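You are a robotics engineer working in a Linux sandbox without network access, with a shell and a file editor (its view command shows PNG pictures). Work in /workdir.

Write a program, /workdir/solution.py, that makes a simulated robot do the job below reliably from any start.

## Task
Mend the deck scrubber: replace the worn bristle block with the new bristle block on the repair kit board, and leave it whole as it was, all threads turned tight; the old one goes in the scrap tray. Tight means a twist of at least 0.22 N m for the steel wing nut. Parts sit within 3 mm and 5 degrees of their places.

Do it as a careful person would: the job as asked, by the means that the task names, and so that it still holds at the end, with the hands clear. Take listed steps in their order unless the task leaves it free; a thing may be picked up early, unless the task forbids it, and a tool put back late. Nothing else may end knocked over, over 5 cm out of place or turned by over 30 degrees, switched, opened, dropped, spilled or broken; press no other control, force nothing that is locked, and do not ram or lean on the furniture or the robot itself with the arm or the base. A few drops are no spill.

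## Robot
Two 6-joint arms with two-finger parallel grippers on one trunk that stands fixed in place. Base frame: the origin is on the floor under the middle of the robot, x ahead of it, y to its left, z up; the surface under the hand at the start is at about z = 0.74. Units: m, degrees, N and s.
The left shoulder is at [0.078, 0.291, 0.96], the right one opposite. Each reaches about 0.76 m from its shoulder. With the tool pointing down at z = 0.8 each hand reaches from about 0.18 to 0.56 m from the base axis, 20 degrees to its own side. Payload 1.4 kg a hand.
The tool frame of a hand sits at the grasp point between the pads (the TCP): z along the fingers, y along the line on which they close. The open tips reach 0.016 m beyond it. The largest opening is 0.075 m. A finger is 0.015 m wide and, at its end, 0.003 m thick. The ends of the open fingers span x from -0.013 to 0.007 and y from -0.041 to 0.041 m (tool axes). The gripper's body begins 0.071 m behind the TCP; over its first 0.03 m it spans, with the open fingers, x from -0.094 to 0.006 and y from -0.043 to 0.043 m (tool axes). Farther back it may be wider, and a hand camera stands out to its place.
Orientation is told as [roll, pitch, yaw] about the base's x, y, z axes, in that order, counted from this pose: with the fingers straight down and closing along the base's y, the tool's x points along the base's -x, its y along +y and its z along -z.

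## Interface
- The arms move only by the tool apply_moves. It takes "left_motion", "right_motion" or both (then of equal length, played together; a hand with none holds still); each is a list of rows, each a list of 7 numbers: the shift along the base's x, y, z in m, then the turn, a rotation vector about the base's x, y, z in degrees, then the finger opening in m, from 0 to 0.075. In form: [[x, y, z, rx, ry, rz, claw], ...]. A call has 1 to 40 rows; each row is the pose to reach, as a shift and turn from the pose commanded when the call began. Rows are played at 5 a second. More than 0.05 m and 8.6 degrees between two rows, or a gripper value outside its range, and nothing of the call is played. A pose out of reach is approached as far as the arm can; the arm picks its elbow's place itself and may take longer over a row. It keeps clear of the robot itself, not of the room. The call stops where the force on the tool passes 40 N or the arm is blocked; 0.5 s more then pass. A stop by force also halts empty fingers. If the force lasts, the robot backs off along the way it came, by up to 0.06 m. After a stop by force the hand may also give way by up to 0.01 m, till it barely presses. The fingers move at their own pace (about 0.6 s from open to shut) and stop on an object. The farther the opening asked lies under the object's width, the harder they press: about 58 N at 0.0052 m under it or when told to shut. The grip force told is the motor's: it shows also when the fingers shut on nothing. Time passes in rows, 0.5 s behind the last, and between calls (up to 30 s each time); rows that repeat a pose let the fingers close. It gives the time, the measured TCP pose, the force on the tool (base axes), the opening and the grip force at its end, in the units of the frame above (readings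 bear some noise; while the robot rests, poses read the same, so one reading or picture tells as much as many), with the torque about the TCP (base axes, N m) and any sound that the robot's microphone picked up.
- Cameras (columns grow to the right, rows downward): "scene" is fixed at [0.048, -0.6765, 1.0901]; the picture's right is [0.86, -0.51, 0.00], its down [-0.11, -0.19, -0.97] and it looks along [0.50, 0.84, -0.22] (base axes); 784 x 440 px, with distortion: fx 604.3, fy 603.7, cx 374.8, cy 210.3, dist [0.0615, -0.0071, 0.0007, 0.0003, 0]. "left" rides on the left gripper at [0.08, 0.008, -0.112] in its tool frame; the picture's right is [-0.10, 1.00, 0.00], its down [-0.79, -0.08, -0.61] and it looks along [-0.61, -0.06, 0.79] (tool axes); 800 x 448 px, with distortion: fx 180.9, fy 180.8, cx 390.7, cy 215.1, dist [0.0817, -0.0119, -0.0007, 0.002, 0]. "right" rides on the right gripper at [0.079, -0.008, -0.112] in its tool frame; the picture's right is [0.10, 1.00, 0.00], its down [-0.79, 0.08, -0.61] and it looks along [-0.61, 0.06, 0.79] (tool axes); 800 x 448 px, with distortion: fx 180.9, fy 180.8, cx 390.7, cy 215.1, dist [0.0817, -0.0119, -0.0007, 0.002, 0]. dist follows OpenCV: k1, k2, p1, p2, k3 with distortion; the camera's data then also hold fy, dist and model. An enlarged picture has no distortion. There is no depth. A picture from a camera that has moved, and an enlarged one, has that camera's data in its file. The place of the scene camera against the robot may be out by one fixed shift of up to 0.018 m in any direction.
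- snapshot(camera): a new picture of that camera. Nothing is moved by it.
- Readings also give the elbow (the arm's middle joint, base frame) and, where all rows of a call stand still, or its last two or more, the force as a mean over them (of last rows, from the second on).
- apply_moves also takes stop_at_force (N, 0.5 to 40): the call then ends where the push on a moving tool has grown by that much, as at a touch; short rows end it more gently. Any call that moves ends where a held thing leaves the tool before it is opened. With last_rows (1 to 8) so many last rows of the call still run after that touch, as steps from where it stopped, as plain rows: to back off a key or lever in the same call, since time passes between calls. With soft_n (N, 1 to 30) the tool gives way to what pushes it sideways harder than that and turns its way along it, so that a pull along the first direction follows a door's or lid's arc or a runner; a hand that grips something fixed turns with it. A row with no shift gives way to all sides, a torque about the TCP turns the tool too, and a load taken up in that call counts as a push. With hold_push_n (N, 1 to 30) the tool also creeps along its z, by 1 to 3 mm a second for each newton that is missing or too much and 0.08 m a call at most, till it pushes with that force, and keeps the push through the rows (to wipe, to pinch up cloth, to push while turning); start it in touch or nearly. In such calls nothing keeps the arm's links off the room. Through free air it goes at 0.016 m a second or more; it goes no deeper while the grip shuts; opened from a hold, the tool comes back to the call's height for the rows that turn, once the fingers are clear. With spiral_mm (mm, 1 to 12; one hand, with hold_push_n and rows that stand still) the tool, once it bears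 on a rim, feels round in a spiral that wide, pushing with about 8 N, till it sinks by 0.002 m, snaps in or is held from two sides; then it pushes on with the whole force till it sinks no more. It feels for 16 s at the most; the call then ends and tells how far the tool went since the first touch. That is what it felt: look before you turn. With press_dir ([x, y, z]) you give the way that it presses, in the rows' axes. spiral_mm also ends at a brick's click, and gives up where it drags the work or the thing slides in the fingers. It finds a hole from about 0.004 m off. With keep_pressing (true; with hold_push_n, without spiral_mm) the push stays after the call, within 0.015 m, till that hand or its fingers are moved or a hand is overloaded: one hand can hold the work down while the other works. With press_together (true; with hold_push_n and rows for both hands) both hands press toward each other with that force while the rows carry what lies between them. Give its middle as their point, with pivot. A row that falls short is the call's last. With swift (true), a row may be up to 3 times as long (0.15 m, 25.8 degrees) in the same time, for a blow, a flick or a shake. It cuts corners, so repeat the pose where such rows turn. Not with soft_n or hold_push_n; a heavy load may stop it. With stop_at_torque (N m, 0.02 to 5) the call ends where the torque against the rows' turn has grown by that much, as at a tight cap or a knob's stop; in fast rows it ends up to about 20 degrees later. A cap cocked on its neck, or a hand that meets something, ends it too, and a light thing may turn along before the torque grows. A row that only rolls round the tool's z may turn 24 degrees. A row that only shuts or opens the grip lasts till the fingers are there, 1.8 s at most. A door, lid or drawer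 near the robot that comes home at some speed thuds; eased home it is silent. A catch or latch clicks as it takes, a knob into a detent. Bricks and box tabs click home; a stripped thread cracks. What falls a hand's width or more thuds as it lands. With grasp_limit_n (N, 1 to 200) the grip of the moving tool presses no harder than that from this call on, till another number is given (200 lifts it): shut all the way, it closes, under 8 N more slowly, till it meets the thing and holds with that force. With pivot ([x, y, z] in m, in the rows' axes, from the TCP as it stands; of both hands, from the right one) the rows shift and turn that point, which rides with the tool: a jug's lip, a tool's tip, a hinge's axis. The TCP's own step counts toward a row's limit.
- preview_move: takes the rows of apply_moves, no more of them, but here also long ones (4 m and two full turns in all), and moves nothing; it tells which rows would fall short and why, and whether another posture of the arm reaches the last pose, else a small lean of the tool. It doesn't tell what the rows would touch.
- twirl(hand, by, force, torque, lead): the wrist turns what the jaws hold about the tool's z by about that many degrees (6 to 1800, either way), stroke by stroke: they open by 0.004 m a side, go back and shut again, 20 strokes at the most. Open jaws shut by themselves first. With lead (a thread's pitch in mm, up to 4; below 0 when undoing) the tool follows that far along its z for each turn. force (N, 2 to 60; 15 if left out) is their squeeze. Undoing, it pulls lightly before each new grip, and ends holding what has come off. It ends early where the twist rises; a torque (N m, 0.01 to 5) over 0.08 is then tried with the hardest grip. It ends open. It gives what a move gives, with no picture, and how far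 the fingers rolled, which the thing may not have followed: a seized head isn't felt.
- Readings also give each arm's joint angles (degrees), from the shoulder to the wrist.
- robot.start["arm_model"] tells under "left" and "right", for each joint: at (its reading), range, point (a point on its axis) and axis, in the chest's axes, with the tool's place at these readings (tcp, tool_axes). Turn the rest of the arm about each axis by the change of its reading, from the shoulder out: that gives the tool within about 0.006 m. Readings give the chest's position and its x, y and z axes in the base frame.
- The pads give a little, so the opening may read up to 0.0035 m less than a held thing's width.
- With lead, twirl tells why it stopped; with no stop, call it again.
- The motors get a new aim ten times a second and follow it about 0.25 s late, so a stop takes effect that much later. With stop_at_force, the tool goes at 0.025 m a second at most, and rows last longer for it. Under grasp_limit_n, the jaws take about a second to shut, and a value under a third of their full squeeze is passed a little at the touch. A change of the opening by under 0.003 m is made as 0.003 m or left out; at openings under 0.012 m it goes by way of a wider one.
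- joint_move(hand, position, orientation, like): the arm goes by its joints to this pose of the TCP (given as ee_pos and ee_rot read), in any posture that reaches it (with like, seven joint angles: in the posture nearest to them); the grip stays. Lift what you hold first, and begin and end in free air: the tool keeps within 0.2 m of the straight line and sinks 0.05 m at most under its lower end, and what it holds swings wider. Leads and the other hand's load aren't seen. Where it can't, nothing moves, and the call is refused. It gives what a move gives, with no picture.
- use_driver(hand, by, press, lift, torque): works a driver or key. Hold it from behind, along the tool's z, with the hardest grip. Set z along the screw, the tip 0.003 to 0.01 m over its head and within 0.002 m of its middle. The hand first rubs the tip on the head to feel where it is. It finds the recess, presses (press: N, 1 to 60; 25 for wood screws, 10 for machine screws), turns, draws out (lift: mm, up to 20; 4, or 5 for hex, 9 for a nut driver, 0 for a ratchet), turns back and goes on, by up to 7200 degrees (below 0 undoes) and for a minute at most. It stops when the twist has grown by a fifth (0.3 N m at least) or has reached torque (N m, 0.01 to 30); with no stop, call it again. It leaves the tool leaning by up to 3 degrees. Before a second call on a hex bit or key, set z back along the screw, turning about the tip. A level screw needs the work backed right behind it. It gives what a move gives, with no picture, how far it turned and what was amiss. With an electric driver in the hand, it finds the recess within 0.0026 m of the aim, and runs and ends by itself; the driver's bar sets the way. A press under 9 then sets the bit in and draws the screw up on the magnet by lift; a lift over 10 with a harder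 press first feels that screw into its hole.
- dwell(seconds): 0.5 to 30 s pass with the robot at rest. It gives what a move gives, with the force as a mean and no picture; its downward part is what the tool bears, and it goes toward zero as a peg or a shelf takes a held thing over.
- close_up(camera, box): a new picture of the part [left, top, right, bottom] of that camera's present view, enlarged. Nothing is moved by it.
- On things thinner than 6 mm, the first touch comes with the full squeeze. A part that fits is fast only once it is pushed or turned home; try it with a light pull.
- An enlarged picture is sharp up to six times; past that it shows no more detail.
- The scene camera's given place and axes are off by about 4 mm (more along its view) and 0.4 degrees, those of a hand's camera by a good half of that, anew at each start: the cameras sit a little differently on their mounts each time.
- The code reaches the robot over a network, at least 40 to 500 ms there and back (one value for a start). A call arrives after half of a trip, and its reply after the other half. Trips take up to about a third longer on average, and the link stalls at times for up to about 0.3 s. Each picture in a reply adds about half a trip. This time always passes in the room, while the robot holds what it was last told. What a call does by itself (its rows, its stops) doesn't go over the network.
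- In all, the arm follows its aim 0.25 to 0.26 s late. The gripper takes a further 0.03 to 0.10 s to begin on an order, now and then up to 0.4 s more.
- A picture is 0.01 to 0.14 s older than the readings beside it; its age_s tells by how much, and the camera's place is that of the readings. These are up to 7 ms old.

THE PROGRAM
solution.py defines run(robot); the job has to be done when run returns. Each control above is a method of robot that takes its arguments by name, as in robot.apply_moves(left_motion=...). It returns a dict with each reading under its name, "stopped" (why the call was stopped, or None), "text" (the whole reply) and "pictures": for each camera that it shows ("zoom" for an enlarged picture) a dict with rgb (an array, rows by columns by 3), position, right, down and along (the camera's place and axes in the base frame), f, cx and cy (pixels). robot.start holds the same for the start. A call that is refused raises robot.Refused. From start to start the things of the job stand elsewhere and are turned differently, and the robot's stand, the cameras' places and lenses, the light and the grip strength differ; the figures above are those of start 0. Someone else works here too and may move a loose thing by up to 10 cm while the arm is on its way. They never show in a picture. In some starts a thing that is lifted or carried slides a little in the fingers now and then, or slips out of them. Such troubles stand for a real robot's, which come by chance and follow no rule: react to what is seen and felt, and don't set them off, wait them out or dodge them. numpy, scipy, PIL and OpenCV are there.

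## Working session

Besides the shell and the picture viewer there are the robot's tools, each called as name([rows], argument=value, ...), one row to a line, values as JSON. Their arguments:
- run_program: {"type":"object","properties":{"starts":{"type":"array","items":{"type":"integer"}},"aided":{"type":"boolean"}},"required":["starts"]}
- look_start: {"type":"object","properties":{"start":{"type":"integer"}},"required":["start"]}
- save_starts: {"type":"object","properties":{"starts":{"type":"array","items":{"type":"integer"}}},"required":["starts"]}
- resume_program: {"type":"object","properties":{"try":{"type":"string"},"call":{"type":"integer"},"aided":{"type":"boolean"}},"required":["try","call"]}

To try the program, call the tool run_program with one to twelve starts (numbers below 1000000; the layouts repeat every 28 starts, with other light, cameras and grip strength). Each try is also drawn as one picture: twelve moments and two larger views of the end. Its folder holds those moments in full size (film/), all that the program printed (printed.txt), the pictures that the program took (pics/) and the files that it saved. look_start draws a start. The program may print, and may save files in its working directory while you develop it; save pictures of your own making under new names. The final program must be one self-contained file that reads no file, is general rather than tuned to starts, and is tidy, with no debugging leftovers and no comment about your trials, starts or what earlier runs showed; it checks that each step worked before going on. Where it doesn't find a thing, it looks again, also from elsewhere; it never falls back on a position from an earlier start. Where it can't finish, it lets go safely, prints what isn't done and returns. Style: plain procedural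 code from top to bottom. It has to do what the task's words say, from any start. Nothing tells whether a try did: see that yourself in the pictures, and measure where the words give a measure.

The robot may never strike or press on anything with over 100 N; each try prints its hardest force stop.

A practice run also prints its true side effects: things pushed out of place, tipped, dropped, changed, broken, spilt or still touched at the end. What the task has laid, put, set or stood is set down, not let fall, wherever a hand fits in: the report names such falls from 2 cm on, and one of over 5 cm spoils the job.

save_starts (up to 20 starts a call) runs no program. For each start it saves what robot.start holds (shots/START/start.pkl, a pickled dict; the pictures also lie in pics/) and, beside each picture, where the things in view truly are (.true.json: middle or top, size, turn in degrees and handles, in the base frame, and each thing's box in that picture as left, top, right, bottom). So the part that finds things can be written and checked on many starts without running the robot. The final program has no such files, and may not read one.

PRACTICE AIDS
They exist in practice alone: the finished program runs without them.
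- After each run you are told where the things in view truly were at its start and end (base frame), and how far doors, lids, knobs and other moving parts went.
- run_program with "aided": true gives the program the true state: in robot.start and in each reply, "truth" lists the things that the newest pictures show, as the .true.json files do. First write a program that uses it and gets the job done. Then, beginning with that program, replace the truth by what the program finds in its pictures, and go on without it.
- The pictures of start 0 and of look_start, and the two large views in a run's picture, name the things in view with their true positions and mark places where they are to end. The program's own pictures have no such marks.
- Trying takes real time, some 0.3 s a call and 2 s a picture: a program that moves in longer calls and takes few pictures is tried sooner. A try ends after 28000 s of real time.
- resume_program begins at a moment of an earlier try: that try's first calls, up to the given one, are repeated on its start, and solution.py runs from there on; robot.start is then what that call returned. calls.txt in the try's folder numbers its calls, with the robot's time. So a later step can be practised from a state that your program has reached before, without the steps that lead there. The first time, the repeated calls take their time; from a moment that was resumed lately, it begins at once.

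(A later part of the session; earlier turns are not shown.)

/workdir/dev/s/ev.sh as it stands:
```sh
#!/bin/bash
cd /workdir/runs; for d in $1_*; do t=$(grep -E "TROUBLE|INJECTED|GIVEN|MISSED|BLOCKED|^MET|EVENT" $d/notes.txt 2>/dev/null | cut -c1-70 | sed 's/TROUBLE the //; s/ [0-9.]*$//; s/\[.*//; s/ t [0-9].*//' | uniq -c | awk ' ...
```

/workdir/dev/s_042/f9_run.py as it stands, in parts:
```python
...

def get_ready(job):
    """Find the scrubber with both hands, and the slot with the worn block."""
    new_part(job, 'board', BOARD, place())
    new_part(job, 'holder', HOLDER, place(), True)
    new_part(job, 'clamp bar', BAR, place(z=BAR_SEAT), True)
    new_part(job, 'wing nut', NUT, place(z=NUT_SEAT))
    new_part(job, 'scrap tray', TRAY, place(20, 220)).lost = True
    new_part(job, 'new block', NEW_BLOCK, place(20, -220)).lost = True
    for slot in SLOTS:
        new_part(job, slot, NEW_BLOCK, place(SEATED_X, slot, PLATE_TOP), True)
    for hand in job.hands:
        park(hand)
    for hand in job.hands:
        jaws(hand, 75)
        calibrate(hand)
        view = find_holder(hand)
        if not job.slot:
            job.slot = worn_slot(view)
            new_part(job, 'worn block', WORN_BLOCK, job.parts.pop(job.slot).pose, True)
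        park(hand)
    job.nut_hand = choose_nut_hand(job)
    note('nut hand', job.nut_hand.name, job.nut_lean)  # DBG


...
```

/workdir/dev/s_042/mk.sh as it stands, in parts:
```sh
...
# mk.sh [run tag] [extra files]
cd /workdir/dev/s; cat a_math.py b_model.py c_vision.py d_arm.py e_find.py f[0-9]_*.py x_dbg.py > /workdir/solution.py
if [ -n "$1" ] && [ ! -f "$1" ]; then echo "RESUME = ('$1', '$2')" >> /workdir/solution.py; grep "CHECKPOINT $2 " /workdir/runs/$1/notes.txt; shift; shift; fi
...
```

run_program(starts=[73,74,75,76,77,78,79,80,81,82,83,87])

```text
start 73: the program ran to its end; ended at 1103 s after 711 calls; force stops 0; side effects: none; picture: runs/046_start73/film.png
truly, at the start (base frame, m): bristle block middle [0.407, 0.102, 0.787], turned -45.0 degrees; bristle block middle [0.447, 0.062, 0.787], turned -45.0 degrees; bristle block middle [0.589, -0.146, 0.775], turned -10.0 degrees; bristle block middle [0.526, -0.017, 0.787], turned -45.0 degrees; clamp bar middle [0.443, 0.018, 0.772], turned -45.0 degrees; steel wing nut middle [0.443, 0.018, 0.788], turned -45.0 degrees; worn bristle block middle [0.486, 0.022, 0.778], turned -45.0 degrees; scrap top [0.297, 0.205, 0.753], turned -45.0 degrees; scrap tray middle [0.297, 0.205, 0.763], turned -45.0 degrees; scrubber holder middle [0.458, 0.034, 0.769], turned -45.0 degrees; repair kit board middle [0.453, 0.028, 0.747], turned -45.0 degrees
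truly, at the end (base frame, m): bristle block middle [0.407, 0.103, 0.787], turned -46.0 degrees; bristle block middle [0.446, 0.064, 0.787], turned -46.0 degrees; bristle block middle [0.486, 0.023, 0.787], turned -45.0 degrees; bristle block middle [0.525, -0.016, 0.787], turned -46.0 degrees; clamp bar middle [0.444, 0.02, 0.772], turned -46.0 degrees; steel wing nut middle [0.442, 0.02, 0.788], turned 56.0 degrees; worn bristle block middle [0.297, 0.205, 0.77], turned -45.0 degrees; scrap top [0.297, 0.206, 0.753], turned -45.0 degrees; scrap tray middle [0.297, 0.206, 0.763], turned -45.0 degrees; scrubber holder middle [0.457, 0.035, 0.769], turned -46.0 degrees; repair kit board middle [0.453, 0.029, 0.747], turned -45.0 degrees

start 74: the program ran to its end; ended at 1160 s after 808 calls; force stops 0; side effects: none; picture: runs/046_start74/film.png
truly, at the start (base frame, m): bristle block middle [0.51, 0.134, 0.787], turned -90.0 degrees; bristle block middle [0.51, 0.078, 0.787], turned -90.0 degrees; bristle block middle [0.495, -0.198, 0.775], turned 78.0 degrees; bristle block middle [0.51, -0.034, 0.787], turned -90.0 degrees; clamp bar middle [0.476, 0.05, 0.772], turned -90.0 degrees; steel wing nut middle [0.476, 0.05, 0.788], turned -90.0 degrees; worn bristle block middle [0.51, 0.022, 0.778], turned -90.0 degrees; scrap top [0.505, 0.285, 0.753], turned -90.0 degrees; blue work t-shirt middle [0.457, -0.553, 0.784], its own corners (two of the hem, then the upper outer ends) [[0.466, -0.647, 0.743], [0.439, -0.543, 0.742], [0.586, -0.634, 0.752], [0.398, -0.622, 0.741]], the middle of its top edge [0.49, -0.443, 0.745], 12% lying open; scrap tray middle [0.505, 0.285, 0.763], turned -90.0 degrees; scrubber holder middle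 [0.497, 0.05, 0.769], turned -90.0 degrees; repair kit board middle [0.49, 0.05, 0.747], turned -90.0 degrees
truly, at the end (base frame, m): bristle block middle [0.51, 0.134, 0.787], turned -90.0 degrees; bristle block middle [0.509, 0.079, 0.787], turned -91.0 degrees; bristle block middle [0.509, 0.021, 0.787], turned -90.0 degrees; bristle block middle [0.509, -0.034, 0.787], turned -90.0 degrees; clamp bar middle [0.475, 0.049, 0.772], turned -90.0 degrees; steel wing nut middle [0.475, 0.05, 0.788], turned 4.0 degrees; worn bristle block middle [0.513, 0.28, 0.77], turned -90.0 degrees; scrap top [0.505, 0.285, 0.753], turned -90.0 degrees; scrap tray middle [0.505, 0.285, 0.763], turned -90.0 degrees; blue work t-shirt middle [0.457, -0.553, 0.784], its own corners (two of the hem, then the upper outer ends) [[0.466, -0.647, 0.743], [0.439, -0.543, 0.742], [0.586, -0.634, 0.752], [0.398, -0.622, 0.741]], the middle of its top edge [0.49, -0.443, 0.745], 12% lying open; scrubber holder middle [0.497, 0.05, 0.769], turned -90.0 degrees; repair kit board middle [0.489, 0.05, 0.747], turned -90.0 degrees

start 75: the program ran to its end; ended at 1266 s after 753 calls; force stops 0; side effects: none; picture: runs/046_start75/film.png
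truly, at the start (base frame, m): bristle block middle [0.51, 0.134, 0.787], turned -90.0 degrees; bristle block middle [0.51, 0.078, 0.787], turned -90.0 degrees; bristle block middle [0.587, -0.182, 0.775], turned 62.0 degrees; bristle block middle [0.51, -0.034, 0.787], turned -90.0 degrees; clamp bar middle [0.476, 0.05, 0.772], turned -90.0 degrees; steel wing nut middle [0.476, 0.05, 0.788], turned -90.0 degrees; worn bristle block middle [0.51, 0.022, 0.778], turned -90.0 degrees; scrap top [0.505, 0.285, 0.753], turned -90.0 degrees; scrap tray middle [0.505, 0.285, 0.763], turned -90.0 degrees; scrubber holder middle [0.497, 0.05, 0.769], turned -90.0 degrees; repair kit board middle [0.49, 0.05, 0.747], turned -90.0 degrees
truly, at the end (base frame, m): bristle block middle [0.511, 0.134, 0.787], turned -90.0 degrees; bristle block middle [0.51, 0.079, 0.787], turned -91.0 degrees; bristle block middle [0.51, 0.022, 0.787], turned -91.0 degrees; bristle block middle [0.509, -0.033, 0.787], turned -90.0 degrees; clamp bar middle [0.477, 0.05, 0.772], turned -91.0 degrees; steel wing nut middle [0.476, 0.051, 0.788], turned 8.0 degrees; worn bristle block middle [0.504, 0.281, 0.77], turned -87.0 degrees; scrap top [0.505, 0.285, 0.753], turned -90.0 degrees; scrap tray middle [0.505, 0.285, 0.763], turned -90.0 degrees; blue work t-shirt middle [0.457, -0.553, 0.784], its own corners (two of the hem, then the upper outer ends) [[0.466, -0.647, 0.743], [0.439, -0.543, 0.742], [0.586, -0.634, 0.752], [0.398, -0.622, 0.741]], the middle of its top edge [0.49, -0.443, 0.745], 12% lying open; scrubber holder middle [0.498, 0.051, 0.769], turned -91.0 degrees; repair kit board middle [0.49, 0.05, 0.747], turned -90.0 degrees

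start 76: the program ran to its end; ended at 1159 s after 770 calls; force stops 0; side effects: none; picture: runs/046_start76/film.png
truly, at the start (base frame, m): bristle block middle [0.407, 0.101, 0.787], turned -45.0 degrees; bristle block middle [0.447, 0.062, 0.787], turned -45.0 degrees; bristle block middle [0.551, -0.124, 0.775], turned -136.0 degrees; bristle block middle [0.526, -0.017, 0.787], turned -45.0 degrees; clamp bar middle [0.443, 0.018, 0.772], turned -45.0 degrees; steel wing nut middle [0.443, 0.018, 0.788], turned -45.0 degrees; worn bristle block middle [0.486, 0.022, 0.778], turned -45.0 degrees; scrap top [0.297, 0.205, 0.753], turned -45.0 degrees; scrap tray middle [0.297, 0.205, 0.763], turned -45.0 degrees; scrubber holder middle [0.458, 0.033, 0.769], turned -45.0 degrees; repair kit board middle [0.453, 0.028, 0.747], turned -45.0 degrees
truly, at the end (base frame, m): bristle block middle [0.407, 0.103, 0.787], turned -45.0 degrees; bristle block middle [0.446, 0.064, 0.787], turned -45.0 degrees; bristle block middle [0.487, 0.023, 0.787], turned -45.0 degrees; bristle block middle [0.526, -0.016, 0.787], turned -45.0 degrees; clamp bar middle [0.444, 0.02, 0.772], turned -45.0 degrees; steel wing nut middle [0.442, 0.02, 0.788], turned 57.0 degrees; worn bristle block middle [0.297, 0.207, 0.77], turned -46.0 degrees; scrap top [0.297, 0.206, 0.753], turned -45.0 degrees; scrap tray middle [0.297, 0.206, 0.763], turned -45.0 degrees; scrubber holder middle [0.458, 0.035, 0.769], turned -45.0 degrees; repair kit board middle [0.453, 0.029, 0.747], turned -45.0 degrees

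start 77: the program ran to its end; ended at 1277 s after 749 calls; force stops 0; side effects: none; picture: runs/046_start77/film.png
truly, at the start (base frame, m): bristle block middle [0.51, 0.134, 0.787], turned -90.0 degrees; bristle block middle [0.51, 0.078, 0.787], turned -90.0 degrees; bristle block middle [0.562, -0.224, 0.775], turned 55.0 degrees; bristle block middle [0.51, -0.034, 0.787], turned -90.0 degrees; clamp bar middle [0.476, 0.05, 0.772], turned -90.0 degrees; steel wing nut middle [0.476, 0.05, 0.788], turned -90.0 degrees; worn bristle block middle [0.51, 0.022, 0.778], turned -90.0 degrees; scrap top [0.505, 0.285, 0.753], turned -90.0 degrees; scrubber holder middle [0.497, 0.05, 0.769], turned -90.0 degrees; repair kit board middle [0.49, 0.05, 0.747], turned -90.0 degrees; scrap tray middle [0.505, 0.285, 0.763], turned -90.0 degrees
truly, at the end (base frame, m): bristle block middle [0.51, 0.133, 0.787], turned -90.0 degrees; bristle block middle [0.51, 0.078, 0.787], turned -91.0 degrees; bristle block middle [0.51, 0.021, 0.787], turned -90.0 degrees; bristle block middle [0.509, -0.034, 0.787], turned -91.0 degrees; clamp bar middle [0.476, 0.049, 0.772], turned -90.0 degrees; steel wing nut middle [0.476, 0.05, 0.788], turned 7.0 degrees; worn bristle block middle [0.501, 0.283, 0.77], turned -87.0 degrees; scrap top [0.505, 0.285, 0.753], turned -90.0 degrees; scrap tray middle [0.505, 0.285, 0.763], turned -90.0 degrees; blue work t-shirt middle [0.457, -0.553, 0.784], its own corners (two of the hem, then the upper outer ends) [[0.466, -0.647, 0.743], [0.439, -0.543, 0.742], [0.586, -0.634, 0.752], [0.398, -0.622, 0.741]], the middle of its top edge [0.49, -0.443, 0.745], 12% lying open; scrubber holder middle [0.498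, 0.049, 0.769], turned -90.0 degrees; repair kit board middle [0.49, 0.05, 0.747], turned -90.0 degrees

start 78: the program ran to its end; ended at 1034 s after 736 calls; force stops 0; side effects: none; picture: runs/046_start78/film.png
truly, at the start (base frame, m): bristle block middle [0.51, 0.134, 0.787], turned -90.0 degrees; bristle block middle [0.51, 0.078, 0.787], turned -90.0 degrees; bristle block middle [0.449, -0.2, 0.775], turned 124.0 degrees; bristle block middle [0.51, -0.034, 0.787], turned -90.0 degrees; clamp bar middle [0.476, 0.05, 0.772], turned -90.0 degrees; steel wing nut middle [0.476, 0.05, 0.788], turned -90.0 degrees; worn bristle block middle [0.51, 0.022, 0.778], turned -90.0 degrees; scrap top [0.505, 0.285, 0.753], turned -90.0 degrees; scrap tray middle [0.505, 0.285, 0.763], turned -90.0 degrees; scrubber holder middle [0.497, 0.05, 0.769], turned -90.0 degrees; repair kit board middle [0.49, 0.05, 0.747], turned -90.0 degrees
truly, at the end (base frame, m): bristle block middle [0.511, 0.135, 0.787], turned -91.0 degrees; bristle block middle [0.51, 0.079, 0.787], turned -91.0 degrees; bristle block middle [0.51, 0.022, 0.787], turned -91.0 degrees; bristle block middle [0.509, -0.034, 0.787], turned -91.0 degrees; clamp bar middle [0.477, 0.05, 0.772], turned -91.0 degrees; steel wing nut middle [0.476, 0.051, 0.788], turned 10.0 degrees; worn bristle block middle [0.502, 0.281, 0.77], turned -93.0 degrees; scrap top [0.506, 0.285, 0.753], turned -90.0 degrees; scrap tray middle [0.506, 0.285, 0.763], turned -90.0 degrees; blue work t-shirt middle [0.457, -0.553, 0.784], its own corners (two of the hem, then the upper outer ends) [[0.466, -0.647, 0.743], [0.439, -0.543, 0.742], [0.586, -0.634, 0.752], [0.398, -0.622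, 0.741]], the middle of its top edge [0.49, -0.443, 0.745], 12% lying open; scrubber holder middle [0.498, 0.051, 0.769], turned -91.0 degrees; repair kit board middle [0.49, 0.05, 0.747], turned -90.0 degrees

start 79: the program ran to its end; ended at 1209 s after 779 calls; force stops 0; side effects: none; picture: runs/046_start79/film.png
truly, at the start (base frame, m): bristle block middle [0.51, 0.134, 0.787], turned -90.0 degrees; bristle block middle [0.51, 0.078, 0.787], turned -90.0 degrees; bristle block middle [0.553, -0.152, 0.775], turned -175.0 degrees; bristle block middle [0.51, -0.034, 0.787], turned -90.0 degrees; clamp bar middle [0.476, 0.05, 0.772], turned -90.0 degrees; steel wing nut middle [0.476, 0.05, 0.788], turned -90.0 degrees; worn bristle block middle [0.51, 0.022, 0.778], turned -90.0 degrees; scrap top [0.505, 0.285, 0.753], turned -90.0 degrees; scrubber holder middle [0.497, 0.05, 0.769], turned -90.0 degrees; repair kit board middle [0.49, 0.05, 0.747], turned -90.0 degrees; scrap tray middle [0.505, 0.285, 0.763], turned -90.0 degrees
truly, at the end (base frame, m): bristle block middle [0.51, 0.134, 0.787], turned -90.0 degrees; bristle block middle [0.509, 0.079, 0.787], turned -91.0 degrees; bristle block middle [0.509, 0.022, 0.787], turned -90.0 degrees; bristle block middle [0.509, -0.033, 0.787], turned -90.0 degrees; clamp bar middle [0.475, 0.05, 0.772], turned -90.0 degrees; steel wing nut middle [0.476, 0.051, 0.788], turned 11.0 degrees; worn bristle block middle [0.518, 0.281, 0.77], turned -93.0 degrees; scrap top [0.505, 0.285, 0.753], turned -90.0 degrees; scrap tray middle [0.505, 0.285, 0.763], turned -90.0 degrees; blue work t-shirt middle [0.457, -0.553, 0.784], its own corners (two of the hem, then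 the upper outer ends) [[0.466, -0.647, 0.743], [0.439, -0.543, 0.742], [0.586, -0.634, 0.752], [0.398, -0.622, 0.741]], the middle of its top edge [0.49, -0.443, 0.745], 12% lying open; scrubber holder middle [0.497, 0.05, 0.769], turned -90.0 degrees; repair kit board middle [0.49, 0.05, 0.747], turned -90.0 degrees

start 80: the program ran to its end; ended at 1153 s after 820 calls; force stops 0; side effects: none; picture: runs/046_start80/film.png
truly, at the start (base frame, m): bristle block middle [0.407, 0.101, 0.787], turned -45.0 degrees; bristle block middle [0.447, 0.062, 0.787], turned -45.0 degrees; bristle block middle [0.56, -0.122, 0.775], turned -150.0 degrees; bristle block middle [0.526, -0.017, 0.787], turned -45.0 degrees; clamp bar middle [0.443, 0.018, 0.772], turned -45.0 degrees; steel wing nut middle [0.443, 0.018, 0.788], turned -45.0 degrees; worn bristle block middle [0.486, 0.022, 0.778], turned -45.0 degrees; scrap top [0.297, 0.205, 0.753], turned -45.0 degrees; scrap tray middle [0.297, 0.205, 0.763], turned -45.0 degrees; scrubber holder middle [0.458, 0.033, 0.769], turned -45.0 degrees; repair kit board middle [0.453, 0.028, 0.747], turned -45.0 degrees
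truly, at the end (base frame, m): bristle block middle [0.407, 0.102, 0.787], turned -45.0 degrees; bristle block middle [0.446, 0.063, 0.787], turned -46.0 degrees; bristle block middle [0.486, 0.022, 0.787], turned -45.0 degrees; bristle block middle [0.525, -0.017, 0.787], turned -45.0 degrees; clamp bar middle [0.443, 0.018, 0.772], turned -45.0 degrees; steel wing nut middle [0.442, 0.019, 0.788], turned 56.0 degrees; worn bristle block middle [0.298, 0.203, 0.77], turned -46.0 degrees; scrap top [0.297, 0.205, 0.753], turned -45.0 degrees; scrap tray middle [0.297, 0.205, 0.763], turned -45.0 degrees; scrubber holder middle [0.458, 0.034, 0.769], turned -46.0 degrees; repair kit board middle [0.453, 0.028, 0.747], turned -45.0 degrees

start 81: the program ran to its end; ended at 1192 s after 770 calls; force stops 0; side effects: none; picture: runs/046_start81/film.png
truly, at the start (base frame, m): bristle block middle [0.51, 0.134, 0.787], turned -90.0 degrees; bristle block middle [0.51, 0.078, 0.787], turned -90.0 degrees; bristle block middle [0.549, -0.188, 0.775], turned 74.0 degrees; bristle block middle [0.51, -0.034, 0.787], turned -90.0 degrees; clamp bar middle [0.476, 0.05, 0.772], turned -90.0 degrees; steel wing nut middle [0.476, 0.05, 0.788], turned -90.0 degrees; worn bristle block middle [0.51, 0.022, 0.778], turned -90.0 degrees; scrap top [0.505, 0.285, 0.753], turned -90.0 degrees; scrubber holder middle [0.497, 0.05, 0.769], turned -90.0 degrees; repair kit board middle [0.49, 0.05, 0.747], turned -90.0 degrees; scrap tray middle [0.505, 0.285, 0.763], turned -90.0 degrees
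truly, at the end (base frame, m): bristle block middle [0.51, 0.134, 0.787], turned -90.0 degrees; bristle block middle [0.51, 0.079, 0.787], turned -91.0 degrees; bristle block middle [0.509, 0.022, 0.787], turned -90.0 degrees; bristle block middle [0.509, -0.034, 0.787], turned -91.0 degrees; clamp bar middle [0.475, 0.05, 0.772], turned -90.0 degrees; steel wing nut middle [0.476, 0.05, 0.788], turned 11.0 degrees; worn bristle block middle [0.504, 0.281, 0.77], turned -87.0 degrees; scrap top [0.505, 0.285, 0.753], turned -90.0 degrees; scrap tray middle [0.505, 0.285, 0.763], turned -90.0 degrees; blue work t-shirt middle [0.457, -0.553, 0.784], its own corners (two of the hem, then the upper outer ends) [[0.466, -0.647, 0.743], [0.439, -0.543, 0.742], [0.586, -0.634, 0.752], [0.398, -0.622, 0.741]], the middle of its top edge [0.49, -0.443, 0.745], 12% lying open; scrubber holder middle [0.497, 0.05, 0.769], turned -90.0 degrees; repair kit board middle [0.49, 0.05, 0.747], turned -90.0 degrees

start 82: the program ran to its end; ended at 1136 s after 751 calls; force stops 0; side effects: none; picture: runs/046_start82/film.png
truly, at the start (base frame, m): bristle block middle [0.51, 0.134, 0.787], turned -90.0 degrees; bristle block middle [0.51, 0.078, 0.787], turned -90.0 degrees; bristle block middle [0.527, -0.216, 0.775], turned -38.0 degrees; bristle block middle [0.51, -0.034, 0.787], turned -90.0 degrees; clamp bar middle [0.476, 0.05, 0.772], turned -90.0 degrees; steel wing nut middle [0.476, 0.05, 0.788], turned -90.0 degrees; worn bristle block middle [0.51, 0.022, 0.778], turned -90.0 degrees; scrap top [0.505, 0.285, 0.753], turned -90.0 degrees; scrap tray middle [0.505, 0.285, 0.763], turned -90.0 degrees; scrubber holder middle [0.497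, 0.05, 0.769], turned -90.0 degrees; repair kit board middle [0.49, 0.05, 0.747], turned -90.0 degrees
truly, at the end (base frame, m): bristle block middle [0.51, 0.134, 0.787], turned -90.0 degrees; bristle block middle [0.509, 0.079, 0.787], turned -91.0 degrees; bristle block middle [0.509, 0.022, 0.787], turned -90.0 degrees; bristle block middle [0.508, -0.033, 0.787], turned -90.0 degrees; clamp bar middle [0.476, 0.05, 0.772], turned -90.0 degrees; steel wing nut middle [0.475, 0.051, 0.788], turned 15.0 degrees; worn bristle block middle [0.488, 0.262, 0.77], turned -89.0 degrees; scrap top [0.504, 0.285, 0.753], turned -90.0 degrees; scrap tray middle [0.504, 0.285, 0.763], turned -90.0 degrees; blue work t-shirt middle [0.457, -0.553, 0.784], its own corners (two of the hem, then the upper outer ends) [[0.466, -0.647, 0.743], [0.439, -0.543, 0.742], [0.586, -0.634, 0.752], [0.398, -0.622, 0.741]], the middle of its top edge [0.49, -0.443, 0.745], 12% lying open; scrubber holder middle [0.497, 0.051, 0.769], turned -90.0 degrees; repair kit board middle [0.489, 0.05, 0.747], turned -90.0 degrees

start 83: the program ran to its end; ended at 1146 s after 776 calls; force stops 0; side effects: none; picture: runs/046_start83/film.png
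truly, at the start (base frame, m): bristle block middle [0.51, 0.134, 0.787], turned -90.0 degrees; bristle block middle [0.51, 0.078, 0.787], turned -90.0 degrees; bristle block middle [0.565, -0.121, 0.775], turned 102.0 degrees; bristle block middle [0.51, -0.034, 0.787], turned -90.0 degrees; clamp bar middle [0.476, 0.05, 0.772], turned -90.0 degrees; steel wing nut middle [0.476, 0.05, 0.788], turned -90.0 degrees; worn bristle block middle [0.51, 0.022, 0.778], turned -90.0 degrees; scrap top [0.505, 0.285, 0.753], turned -90.0 degrees; blue work t-shirt middle [0.457, -0.553, 0.784], its own corners (two of the hem, then the upper outer ends) [[0.466, -0.647, 0.743], [0.439, -0.543, 0.742], [0.586, -0.634, 0.752], [0.398, -0.622, 0.741]], the middle of its top edge [0.49, -0.443, 0.745], 12% lying open; scrubber holder middle [0.497, 0.05, 0.769], turned -90.0 degrees; repair kit board middle [0.49, 0.05, 0.747], turned -90.0 degrees; scrap tray middle [0.505, 0.285, 0.763], turned -90.0 degrees
truly, at the end (base frame, m): bristle block middle [0.511, 0.134, 0.787], turned -91.0 degrees; bristle block middle [0.51, 0.079, 0.787], turned -91.0 degrees; bristle block middle [0.51, 0.022, 0.787], turned -91.0 degrees; bristle block middle [0.509, -0.033, 0.787], turned -91.0 degrees; clamp bar middle [0.477, 0.05, 0.772], turned -91.0 degrees; steel wing nut middle [0.476, 0.051, 0.788], turned 9.0 degrees; worn bristle block middle [0.512, 0.281, 0.77], turned -89.0 degrees; scrap top [0.506, 0.285, 0.753], turned -90.0 degrees; scrap tray middle [0.506, 0.285, 0.763], turned -90.0 degrees; blue work t-shirt middle [0.457, -0.553, 0.784], its own corners (two of the hem, then the upper outer ends) [[0.466, -0.647, 0.743], [0.439, -0.543, 0.742], [0.586, -0.634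, 0.752], [0.398, -0.622, 0.741]], the middle of its top edge [0.49, -0.443, 0.745], 12% lying open; scrubber holder middle [0.498, 0.051, 0.769], turned -90.0 degrees; repair kit board middle [0.49, 0.05, 0.747], turned -90.0 degrees

start 87: the program ran to its end; ended at 1128 s after 794 calls; force stops 0; side effects: none; picture: runs/046_start87/film.png
truly, at the start (base frame, m): bristle block middle [0.407, 0.102, 0.787], turned -45.0 degrees; bristle block middle [0.447, 0.062, 0.787], turned -45.0 degrees; bristle block middle [0.623, -0.164, 0.775], turned 2.0 degrees; bristle block middle [0.526, -0.017, 0.787], turned -45.0 degrees; clamp bar middle [0.443, 0.018, 0.772], turned -45.0 degrees; steel wing nut middle [0.443, 0.018, 0.788], turned -45.0 degrees; worn bristle block middle [0.486, 0.022, 0.778], turned -45.0 degrees; scrap top [0.297, 0.205, 0.753], turned -45.0 degrees; scrap tray middle [0.297, 0.205, 0.763], turned -45.0 degrees; scrubber holder middle [0.458, 0.034, 0.769], turned -45.0 degrees; repair kit board middle [0.453, 0.028, 0.747], turned -45.0 degrees
truly, at the end (base frame, m): bristle block middle [0.407, 0.103, 0.787], turned -46.0 degrees; bristle block middle [0.446, 0.063, 0.787], turned -46.0 degrees; bristle block middle [0.486, 0.023, 0.787], turned -46.0 degrees; bristle block middle [0.525, -0.017, 0.787], turned -45.0 degrees; clamp bar middle [0.443, 0.019, 0.772], turned -46.0 degrees; steel wing nut middle [0.442, 0.019, 0.788], turned 54.0 degrees; worn bristle block middle [0.296, 0.205, 0.77], turned -46.0 degrees; scrap top [0.297, 0.206, 0.753], turned -45.0 degrees; scrap tray middle [0.297, 0.206, 0.763], turned -45.0 degrees; scrubber holder middle [0.457, 0.034, 0.769], turned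 -46.0 degrees; repair kit board middle [0.452, 0.029, 0.747], turned -45.0 degrees
```

```bash
cd /workdir/dev/s; ./ev.sh 046 600
```

```text
046_start73: 
046_start74: 1 INJECTED DROP new block;1 MET;1 wing nut has met something on its way;1 INJECTED DROP bar end;1 clamp bar slipped out of the fingers;
046_start75: 1 INJECTED DROP wing nut;1 wing nut slipped out of the fingers;
046_start76: 1 new block is not where it was;1 new block is not home;1 wing nut is not where it was;
046_start77: 1 INJECTED DROP bar end;1 clamp bar slipped out of the fingers;
046_start78: 1 INJECTED DROP wing nut;1 wing nut slipped out of the fingers;1 INJECTED DROP bar end;1 clamp bar slipped out of the fingers;
046_start79: 1 INJECTED DROP wing nut;1 wing nut slipped out of the fingers;1 INJECTED DROP bar end;1 clamp bar slipped out of the fingers;
046_start80: 1 INJECTED DROP wing nut;1 wing nut slipped out of the fingers;1 EVENT 283 465.9 None stopped in row 14 (left hand): the held thing lef;1 clamp bar slipped out of the fingers;1 INJECTED DROP bar end;1 clamp bar slipped out of the fingers;
046_start81: 1 INJECTED DROP bar end;1 clamp bar slipped out of the fingers;
046_start82: 1 INJECTED DROP clamp bar;1 clamp bar slipped out of the fingers;1 left hand has lost sight of the holder;1 INJECTED DROP worn block;1 worn block slipped out of the fingers;1 MISSED;1 INJECTED DROP wing nut;1 wing nut slipped out of the fingers;
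046_start83: 1 INJECTED DROP new block;1 INJECTED DROP bar end;
046_start87: 1 INJECTED DROP new block;1 new block is not home;1 INJECTED DROP wing nut;1 wing nut slipped out of the fingers;
```

```bash
cd /workdir/dev/s; grep -B14 "TROUBLE the wing nut has met" /workdir/runs/046_start74/notes.txt | grep -v "^      #" | cut -c1-200; echo; grep -B22 -A22 "TROUBLE the new block is not home" /workdir/runs/046_start76/notes.txt | grep -v "^      #" | cut -c1-200
```

```text
   held wing nut [ 0.13  1.91  2.76 -0.53 -0.03  0.17] all [ 0.13  1.91  2.76 -0.53 -0.03  0.17] w 2.9 at [ 0.32  0.87 41.9 ] 0.62
look left [-1.37 -1.39 -1.56  1.45  0.12 -0.57] [0.54 0.51 0.5 ] 420
see wing nut [-0.91 -1.36 41.04  0.12  0.19 -8.51] 0.59
   held wing nut [-0.   -0.26 -0.23 -0.44 -0.02  0.19] all [ 0.12  1.66  2.53 -0.97 -0.06  0.36] w 2.9 at [-0.91 -1.36 41.04] 0.59
look left [ 0.04 -1.24 -0.04  0.77  0.04 -0.24] [0.53 0.52 0.5 ] 423
see wing nut [-0.18 -0.01 42.49  0.87  0.11 -8.85] 0.58
   held wing nut [ 0.04  0.23  0.21  0.43 -0.17 -0.26] all [ 0.16  1.89  2.74 -0.54 -0.23  0.1 ] w 2.9 at [-0.18 -0.01 42.49] 0.58
DROP PLAN {'wing nut': -1, 'clamp bar': -1, 'bar end': 8, 'worn block': -1, 'new block': 0}
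INJECTED DROP new block [-0.18 -0.01 42.49  0.87  0.11 -8.85]
MET t 393.4 tip [ -5.18 -17.11  54.78] yaw -92.11 lag [-20.27   0.96  -0.55] F [11.47 -3.4  -0.1 ] w 2.6 60.6  
TROUBLE the wing nut has met something on its way 394.4

   held new block [ 0.04 -0.07 -0.14 -0.12  0.1  -0.09] all [ 1.46 -0.12  4.77  0.2   2.03  0.22] w 32.2 at [-43.97 -29.19  21.65] 0.71
look right [-0.41  1.2  -1.01  0.05  0.25 -0.02] [0.59 0.56 0.56] 609
see new block [-31.51 -26.6   14.09  -0.14   0.47  -0.14] 0.7
   held new block [-0.01 -0.06 -0.17 -0.11  0.22 -0.07] all [ 1.44 -0.18  4.6   0.1   2.25  0.15] w 32.2 at [-31.51 -26.6   14.09] 0.7
slide -20 t 636.5 tip [-13.27 -27.86  22.94] yaw -0.17 lag [0.95 0.41 0.53] F [-4.75 -0.33  0.7 ] w 32.6 18.6  
slide -10 t 637.7 tip [ -7.97 -27.55  21.31] yaw -0.08 lag [5.29 0.08 2.46] F [-6.25 -0.63  0.8 ] w 32.6 19.5  
slide 0 t 639.0 tip [  1.84 -27.81  21.27] yaw -0.17 lag [5.48 0.39 2.5 ] F [-5.79  0.35  1.3 ] w 32.6 18.6  
slide 15 t 640.4 tip [ 17.81 -27.81  21.71] yaw -0.06 lag [4.53 0.25 2.06] F [-7.05  0.82  0.5 ] w 32.6 18.7  
slide 30 t 641.9 tip [ 25.29 -28.9   21.57] yaw -0.09 lag [11.47  1.46  2.72] F [-10.42  -0.41   1.8 ] w 32.6 18.5  
home t 643.3 tip [ 26.38 -28.62  21.62] yaw -0.24 lag [23.45  1.3   3.57] F [-12.19  -0.56   5.8 ] w 32.6 18.3  
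look right [-1.95  0.2   0.1  -0.4   0.42 -0.26] [0.56 0.55 0.56] 935
see new block [ 16.48 -28.57  11.29  -0.12   4.18  -0.4 ] 0.68
   held new block [ 0.15  0.17  0.14  0.46 -0.79  0.08] all [ 1.6  -0.01  4.73  0.56  1.46  0.21] w 32.6 at [ 16.48 -28.57  11.29] 0.68
look right [-0.39  2.82 -1.46 -0.1  -0.43  0.1 ] [0.6  0.59 0.28] 926
see new block [ 16.83 -28.94  10.43  -0.24   2.75  -0.2 ] 0.68
TROUBLE the new block is not home 648.6
CHECKPOINT trouble442 call 442 t 648.6
look right [ 0.69  0.47  1.11 -0.12  0.02  0.05] [0.61 0.61 0.32] 931
see new block [ 16.68 -28.89  10.52  -0.22   3.04  -0.12] 0.71
look right [-0.64 -0.27  0.03 -0.02 -0.17 -0.03] [0.59 0.59 0.59] 936
see new block [ 16.96 -28.84  10.37  -0.06   2.51  -0.03] 0.73
   descend [ 0.1   0.34 -1.52]
slide 30 t 659.2 tip [ 36.   -27.14  26.95] yaw 0.08 lag [ 4.37 -0.92  0.73] F [ 7.26 -0.89  1.5 ] w 32.6 17.5  
home t 660.6 tip [ 45.31 -27.01  26.89] yaw 0.06 lag [ 8.76 -0.88  1.06] F [-10.55   1.78   0.9 ] w 32.6 17.3  
look right [-1.46 -1.57 -0.46  0.08 -1.09 -0.04] [0.47 0.48 0.48] 882
see new block [ 34.52 -28.35  10.64   0.79   2.71   0.48] 0.67
   held new block [0.03 0.3  0.44 0.47 1.77 0.37] all [-0.36  0.07 -0.52  0.45  1.8   0.33] w 32.6 at [ 34.52 -28.35  10.64] 0.67
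look right [ 0.52  1.92 -1.15  0.15 -0.04  0.22] [0.55 0.55 0.55] 856
see new block [ 34.38 -28.23   9.81   0.49   2.05   0.5 ] 0.64
CHECKPOINT fit_new_block call 458 t 665.5
```

```bash
cd /workdir/dev/s; grep -B12 -A6 "TROUBLE the new block is not home" /workdir/runs/046_start87/notes.txt | grep -v "^      #" | cut -c1-200; echo; grep -B12 -A12 "TROUBLE the left hand has lost" /workdir/runs/046_start82/notes.txt | grep -v "^      #" | cut -c1-200; grep -h "TIGHT" /workdir/runs/046_*/notes.txt | cut -c1-60
```

```text
slide 15 t 604.0 tip [ 20.75 -27.05  22.06] yaw 0.31 lag [4.22 0.44 2.06] F [-6.79  0.53 -1.1 ] w 32.5 18.1  
slide 30 t 605.4 tip [ 26.1  -27.03  21.84] yaw 0.28 lag [13.32  0.4   2.09] F [-10.96   0.58   3.9 ] w 32.5 18.6  
home t 606.8 tip [ 28.06 -26.56  21.31] yaw 0.15 lag [24.68 -0.05  2.41] F [-14.92  -0.14   6.4 ] w 32.5 18.0  
look right [-1.35 -1.37  1.13 -0.05  1.55 -0.14] [0.55 0.55 0.55] 951
see new block [ 17.42 -27.91  11.1    0.2    3.49   0.29] 0.66
   held new block [ 0.95  0.1  -0.21  0.04 -2.84  0.47] all [ 1.19  0.01  3.44  0.1  -2.32  0.22] w 32.5 at [ 17.42 -27.91  11.1 ] 0.66
look right [ 2.07  4.24 -0.54  0.15  0.14  0.29] [0.55 0.58 0.32] 990
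see new block [ 17.12 -27.54  10.51   0.03   2.44  -0.16] 0.68
TROUBLE the new block is not home 611.7
CHECKPOINT trouble447 call 447 t 611.7
look right [ 0.35  0.45  0.85  0.07 -0.17  0.11] [0.61 0.6  0.32] 939
see new block [ 17.18 -27.57  10.44   0.01   2.38  -0.25] 0.7
look right [-0.7  -2.51 -0.11 -0.04 -0.21 -0.19] [0.59 0.59 0.31] 972

see clamp bar [-77.16  -2.21  -3.17  -0.83   0.5   -0.02] 0.89
CHECKPOINT take_bar_off call 302 t 496.8
===== scrap_worn_block 496.8
look left [-11.05  -2.34  17.11   1.29  -2.55   1.54] [0.27 0.39 0.32 0.44 0.29 0.4  0.29 0.4  0.31 0.36 0.32] 522
tray [ 28. 238.   0.   0.   0.   3.] 1.0
look left [ -0.05   3.72 -11.98   0.75  -1.48  -1.32] [0.15 0.21 0.23 0.18 0.24 0.37 0.19 0.11 0.2  0.21 0.17] 1044
look left [  1.89   1.88 -13.35   1.51  -0.22  -0.73] [0.16 0.31 0.21 0.13 0.23 0.35 0.21 0.13 0.2  0.26 0.17] 1038
TROUBLE the left hand has lost sight of the holder 513.8
CHECKPOINT trouble311 call 311 t 513.8
holder left [491.47  51.85 749.  ] -2.0 0.82
look left [-0.56  4.46 -3.98 -0.02  0.65 -1.77] [0.62 0.61 0.61] 608
look left [-0.18 -1.63  7.92 -0.7  -0.8   0.48] [0.23 0.45 0.22 0.44 0.43 0.44 0.26 0.45 0.45 0.23 0.55] 451
tray [ 30. 238.   0.   0.   0.   0.] 0.99
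look left [ 1.14  3.25 -7.56  0.47  0.51 -0.84] [0.26 0.51 0.51] 1013
look left [-0.96 -0.58 -0.14 -0.17 -0.54 -0.36] [0.47 0.47 0.48] 971
TIGHT angle 0.8 turned -109.2 level [-1.13 -0.03 28.45]
TIGHT angle -5.19 turned -115.19 level [ 0.66  0.19 28.54]
TIGHT angle -1.53 turned -111.53 level [-1.02  0.   28.45]
TIGHT angle -0.22 turned -110.22 level [-1.02 -0.09 28.45]
TIGHT angle -2.08 turned -112.08 level [-0.11 -0.04 28.66]
TIGHT angle 0.3 turned -109.7 level [-0.54  0.2  28.45]
TIGHT angle 0.5 turned -109.5 level [ 0.24  0.2  28.48]
TIGHT angle 0.38 turned -109.62 level [-0.54 -0.04 29.24]
TIGHT angle 1.04 turned -108.96 level [-0.07  0.03 28.52]
TIGHT angle 4.69 turned -105.31 level [-0.92 -0.16 28.45]
TIGHT angle -0.94 turned -110.94 level [-0.78  0.11 28.45]
TIGHT angle -0.36 turned -110.36 level [ 0.19  0.32 28.45]
```

```bash
cd /workdir/dev/s; cp -r /workdir/dev/s /workdir/dev/s_046; cat > 0_head.py <<'EOF'
"""Mend the deck scrubber.

The wing nut and the clamp bar come off, the worn bristle block goes into the scrap tray, the new one is slid into its
slot, the bar goes back and the nut is turned tight. The joint readings are too coarse for such small parts, so before
each grip a hand fits the known shapes of the parts to a picture from its own camera.

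Lengths are in mm and angles in degrees. Poses are 4 x 4 matrices, mostly in the holder's frame: its origin is on the
kit board under the stud, x points along the slots to their closed end, and y to the left along the clamp bar.
"""

EOF
cat > fin.py <<'EOF'
import re,glob,sys
names=['0_head.py','a_math.py','b_model.py','c_vision.py','d_arm.py','e_find.py']+sorted(glob.glob('f[0-9]_*.py'))
text=''.join(open(n).read() for n in names)
text=''.join(l for l in text.splitlines(True) if '# DBG' not in l)
text=text.replace('         get_ready(job)','        get_ready(job)')
text=re.sub(r'\n{4,}','\n\n\n',text).rstrip('\n')+'\n'
open(sys.argv[1],'w').write(text)
L=text.split('\n'); print(len(L),'lines',len(text),'bytes; longest',max(map(len,L)),'; over 120:',sum(len(l)>120 for l in L),'over 130:',sum(len(l)>130 for l in L))
EOF
python3 fin.py /tmp/final.py; python3 undef.py /tmp/final.py; python3 -m pyflakes /tmp/final.py 2>&1 | head; awk 'length>120 {print FNR": "length": "$0}' /tmp/final.py | cut -c1-200
```

```text
1782 lines 76265 bytes; longest 153 ; over 120: 44 over 130: 14
undefined {}
unused []
twice []
python3.13: No module named pyflakes
203: 124:     return [solid((piece + (0, opening / 2, 0)) * (1, side, 1), 'dark', not margin) for piece in pieces for side in (-1, 1)]
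221: 132:     (-75, 75, -60, 60, TRAY_FLOOR), (-75, -71, -60, 60, 28), (71, 75, -60, 60, 28), (-75, 75, -60, -56, 28), (-75, 75, 56, 60, 28))]
223: 143: NUT += [solid([(x, side * r, z) for x in (-1.9, 1.9) for r, z in ((7.5, 2.5), (7.5, 10.5), (12.7, 20.3), (17.5, 20.5), (19.5, 18), (18.2, 7))])
231: 127: WIDE_VIEW, WORK_VIEW, LOW_VIEW, TIP_VIEW = [190, 10, 590, 234], [220, 70, 560, 260], [220, 130, 560, 320], [315, 150, 465, 234]
259: 126:     """How much each pixel looks like this colour, from 0 to 1. Dark backgrounds are not grey; glare in the tray is orange."""
281: 124:     return np.where((u >= 0) & (u < width) & (v >= 0) & (v < height), image[v.clip(0, height - 1), u.clip(0, width - 1)], 0)
352: 121:     offset = steps[best[1]] + 0.5 * np.clip(0.5 * (before - after) / np.minimum(before - 2 * peak + after, -1e-9), -1, 1)
410: 123:     return {colour: eye + rays[colours == colour] * depth[colours == colour, None] for colour in HUES if colour in colours}
415: 131:     return np.stack(np.meshgrid(*[np.arange(-(half // step), half // step + 1) * step for half in (x, y)], [0]), -1).reshape(-1, 3)
419: 126:     """Slide a shape about on its level and turn it, to where its colours fit best. Gives the pose and its merit (up to 1)."""
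421: 121:     images = {colour: evidence(view, colour, screens) for colour in HUES if any(body.colour == colour for body in shape)}
473: 128:     hand = SimpleNamespace(name=name, side=side, job=job, arm=arm_model(job.reply, name), belief=np.zeros(10), trim=np.zeros(6),
474: 133:                            doubt=np.diag(np.square([0, 1.5, 1.5, 3, 3, 3, 0, 0, 0, 0])), mount=None, load=None, claw=75.0, lost=True)
511: 122:     """How many degrees the elbow stays bent at all these goals; 0 if one is out of reach. A stretched arm is unsteady."""
534: 132:         options[hand.name + '_motion'] = [[*map(float, difference(hand.command, T) / (1000, 1000, 1000, 1, 1, 1)), hand.claw / 1000]
553: 128:     """Go through the goals in rows of at most `step` mm and `turn` degrees. The wrist is never asked to roll past its stops."""
565: 123:         count = int(max(1, np.ceil(np.linalg.norm(leg[:3]) / step - 0.05), np.ceil(np.linalg.norm(leg[3:]) / turn - 0.05)))
711: 131:     view['frame'] = (inverse(camera_pose(view)) @ read_pose(hand) if hand.mount is None else hand.mount) @ inverse(true_pose(hand))
721: 131:         mount, score = best_fit(view, finger_shape(opening(hand)), guesses, [], (40, 24, 14, 8, 5, 3, 2), (4, 4, 4, 0.1, 0.1, 0.1))
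736: 121:     parts = [part for part in hand.job.parts.values() if part is not without and part is not hand.load and not part.lost]
745: 125:     """Fit the holder and all that sits in it; from far off first along with the board, which it stands a little loose on."""
747: 127:     loose = [(part.shape, part.pose) for part in hand.job.parts.values() if not (part.fixed or part.lost or part is hand.load)]
749: 153:         frame = fit(view, fixed + BOARD, frame, fingers, (20, 12, 7), riders=[item for item in loose if item[0] is not hand.job.parts['board'].shape])[0]
759: 129:     """Bring the view and the hand's belief into line with the holder, if enough of it is in sight. Tells whether all is well."""
806: 122:         whole = in_picture(view, carry(view['frame'], [(x, y, BAR_SEAT) for x in (0, 70) for y in (-PIN_Y, PIN_Y)])).all()
815: 131:     T, score = best_fit(view, part.shape, [view['frame'] @ guess for guess in guesses], screens(hand, view, part), reaches, spread)
825: 125:     scene = [(other.shape, raised(other.pose, -far)) for other in job.parts.values() if other is not part and not other.lost]
855: 131:     return max((search(view, part.shape, T @ place(yaw=flip), hiding, 22, 2, turns) for flip in flips), key=lambda found: found[1])
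860: 124:     T = search(view, part.shape, raised(there, 8), screens(hand, view, part), 150, 8, np.arange(0, 360, turn_step(part)))[0]
908: 133:         swings = [place(*FINGERTIP) @ pose(rotation([0, angle, 0])) @ place(*np.negative(FINGERTIP)) for angle in range(-30, 31, 15)]
921: 121:     if abs(opening(hand) - hand.width) > 1.2 or np.abs(untwist(hand.grip @ hand.held) / (9, 9, 9, 15, 15, 15)).max() > 1:
939: 124:     """Carry the held part through these poses in short legs, with an eye on it, and go back a leg if it meets something."""
1031: 121:     T = see(hand, view, nut, [nut.pose @ place(yaw=turn) for turn in range(0, 180, 12)], ON_STUD_SPREAD, (6, 4, 3, 2))[0]
1032: 121:     T, score = see(hand, view, nut, around(T, 1.5) + [T @ place(yaw=-7), T @ place(yaw=7)], ON_STUD_SPREAD, (4, 3, 2, 2))
1076: 128:     """Turn the hand about the stud to `end`. Tells whether the nut withstood the torque `limit`, or pried the fingers apart."""
1240: 127: # A stance is the bar's swing and pitch about that pin, and the lean of the fingers against the bar, which pivots between them.
1296: 122:     """Fit the bar to a view. A picture tells its height poorly, so a pose in which something holds it up is preferred."""
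1307: 130:         seats = [hanging(swing), propped(job, swing)] + [resting(job, bar, place(*sight * k) @ bar.pose) for k in (0, 0.04, 0.08)]
1350: 151:     stopped = move(hand, *[swung(swing, pitch) @ place(y=np.clip(slide, -3, 2)) @ end_grip(lean) for swing, pitch, lean in stances], step=step, turn=3)
1491: 151:     return ease(hand, *[in_slot(job, x, z) @ block_grip(0, lean) for x, z in ((SEATED_X + 10, 0), (SEATED_X, 24), (SEATED_X - 15, 48), (CLEAR_X, 35))])
1548: 127:     """The arm's ease at a grip on a block that lies at T; 0 if the open hand or its camera would come too near to anything."""
1560: 121:     return {(yaw, lean): comfort(job, hand, block, block.pose, yaw, lean) for lean in LEANS for yaw in (0, 180, 90, -90)}
1650: 131:     """A grip on the new block that serves for the slot; or else one by which it can be stood, better turned, beside the holder."""
1753: 122:     """Do a step with one hand while the other keeps away. After a mishap, the step starts over from what is then seen."""
```

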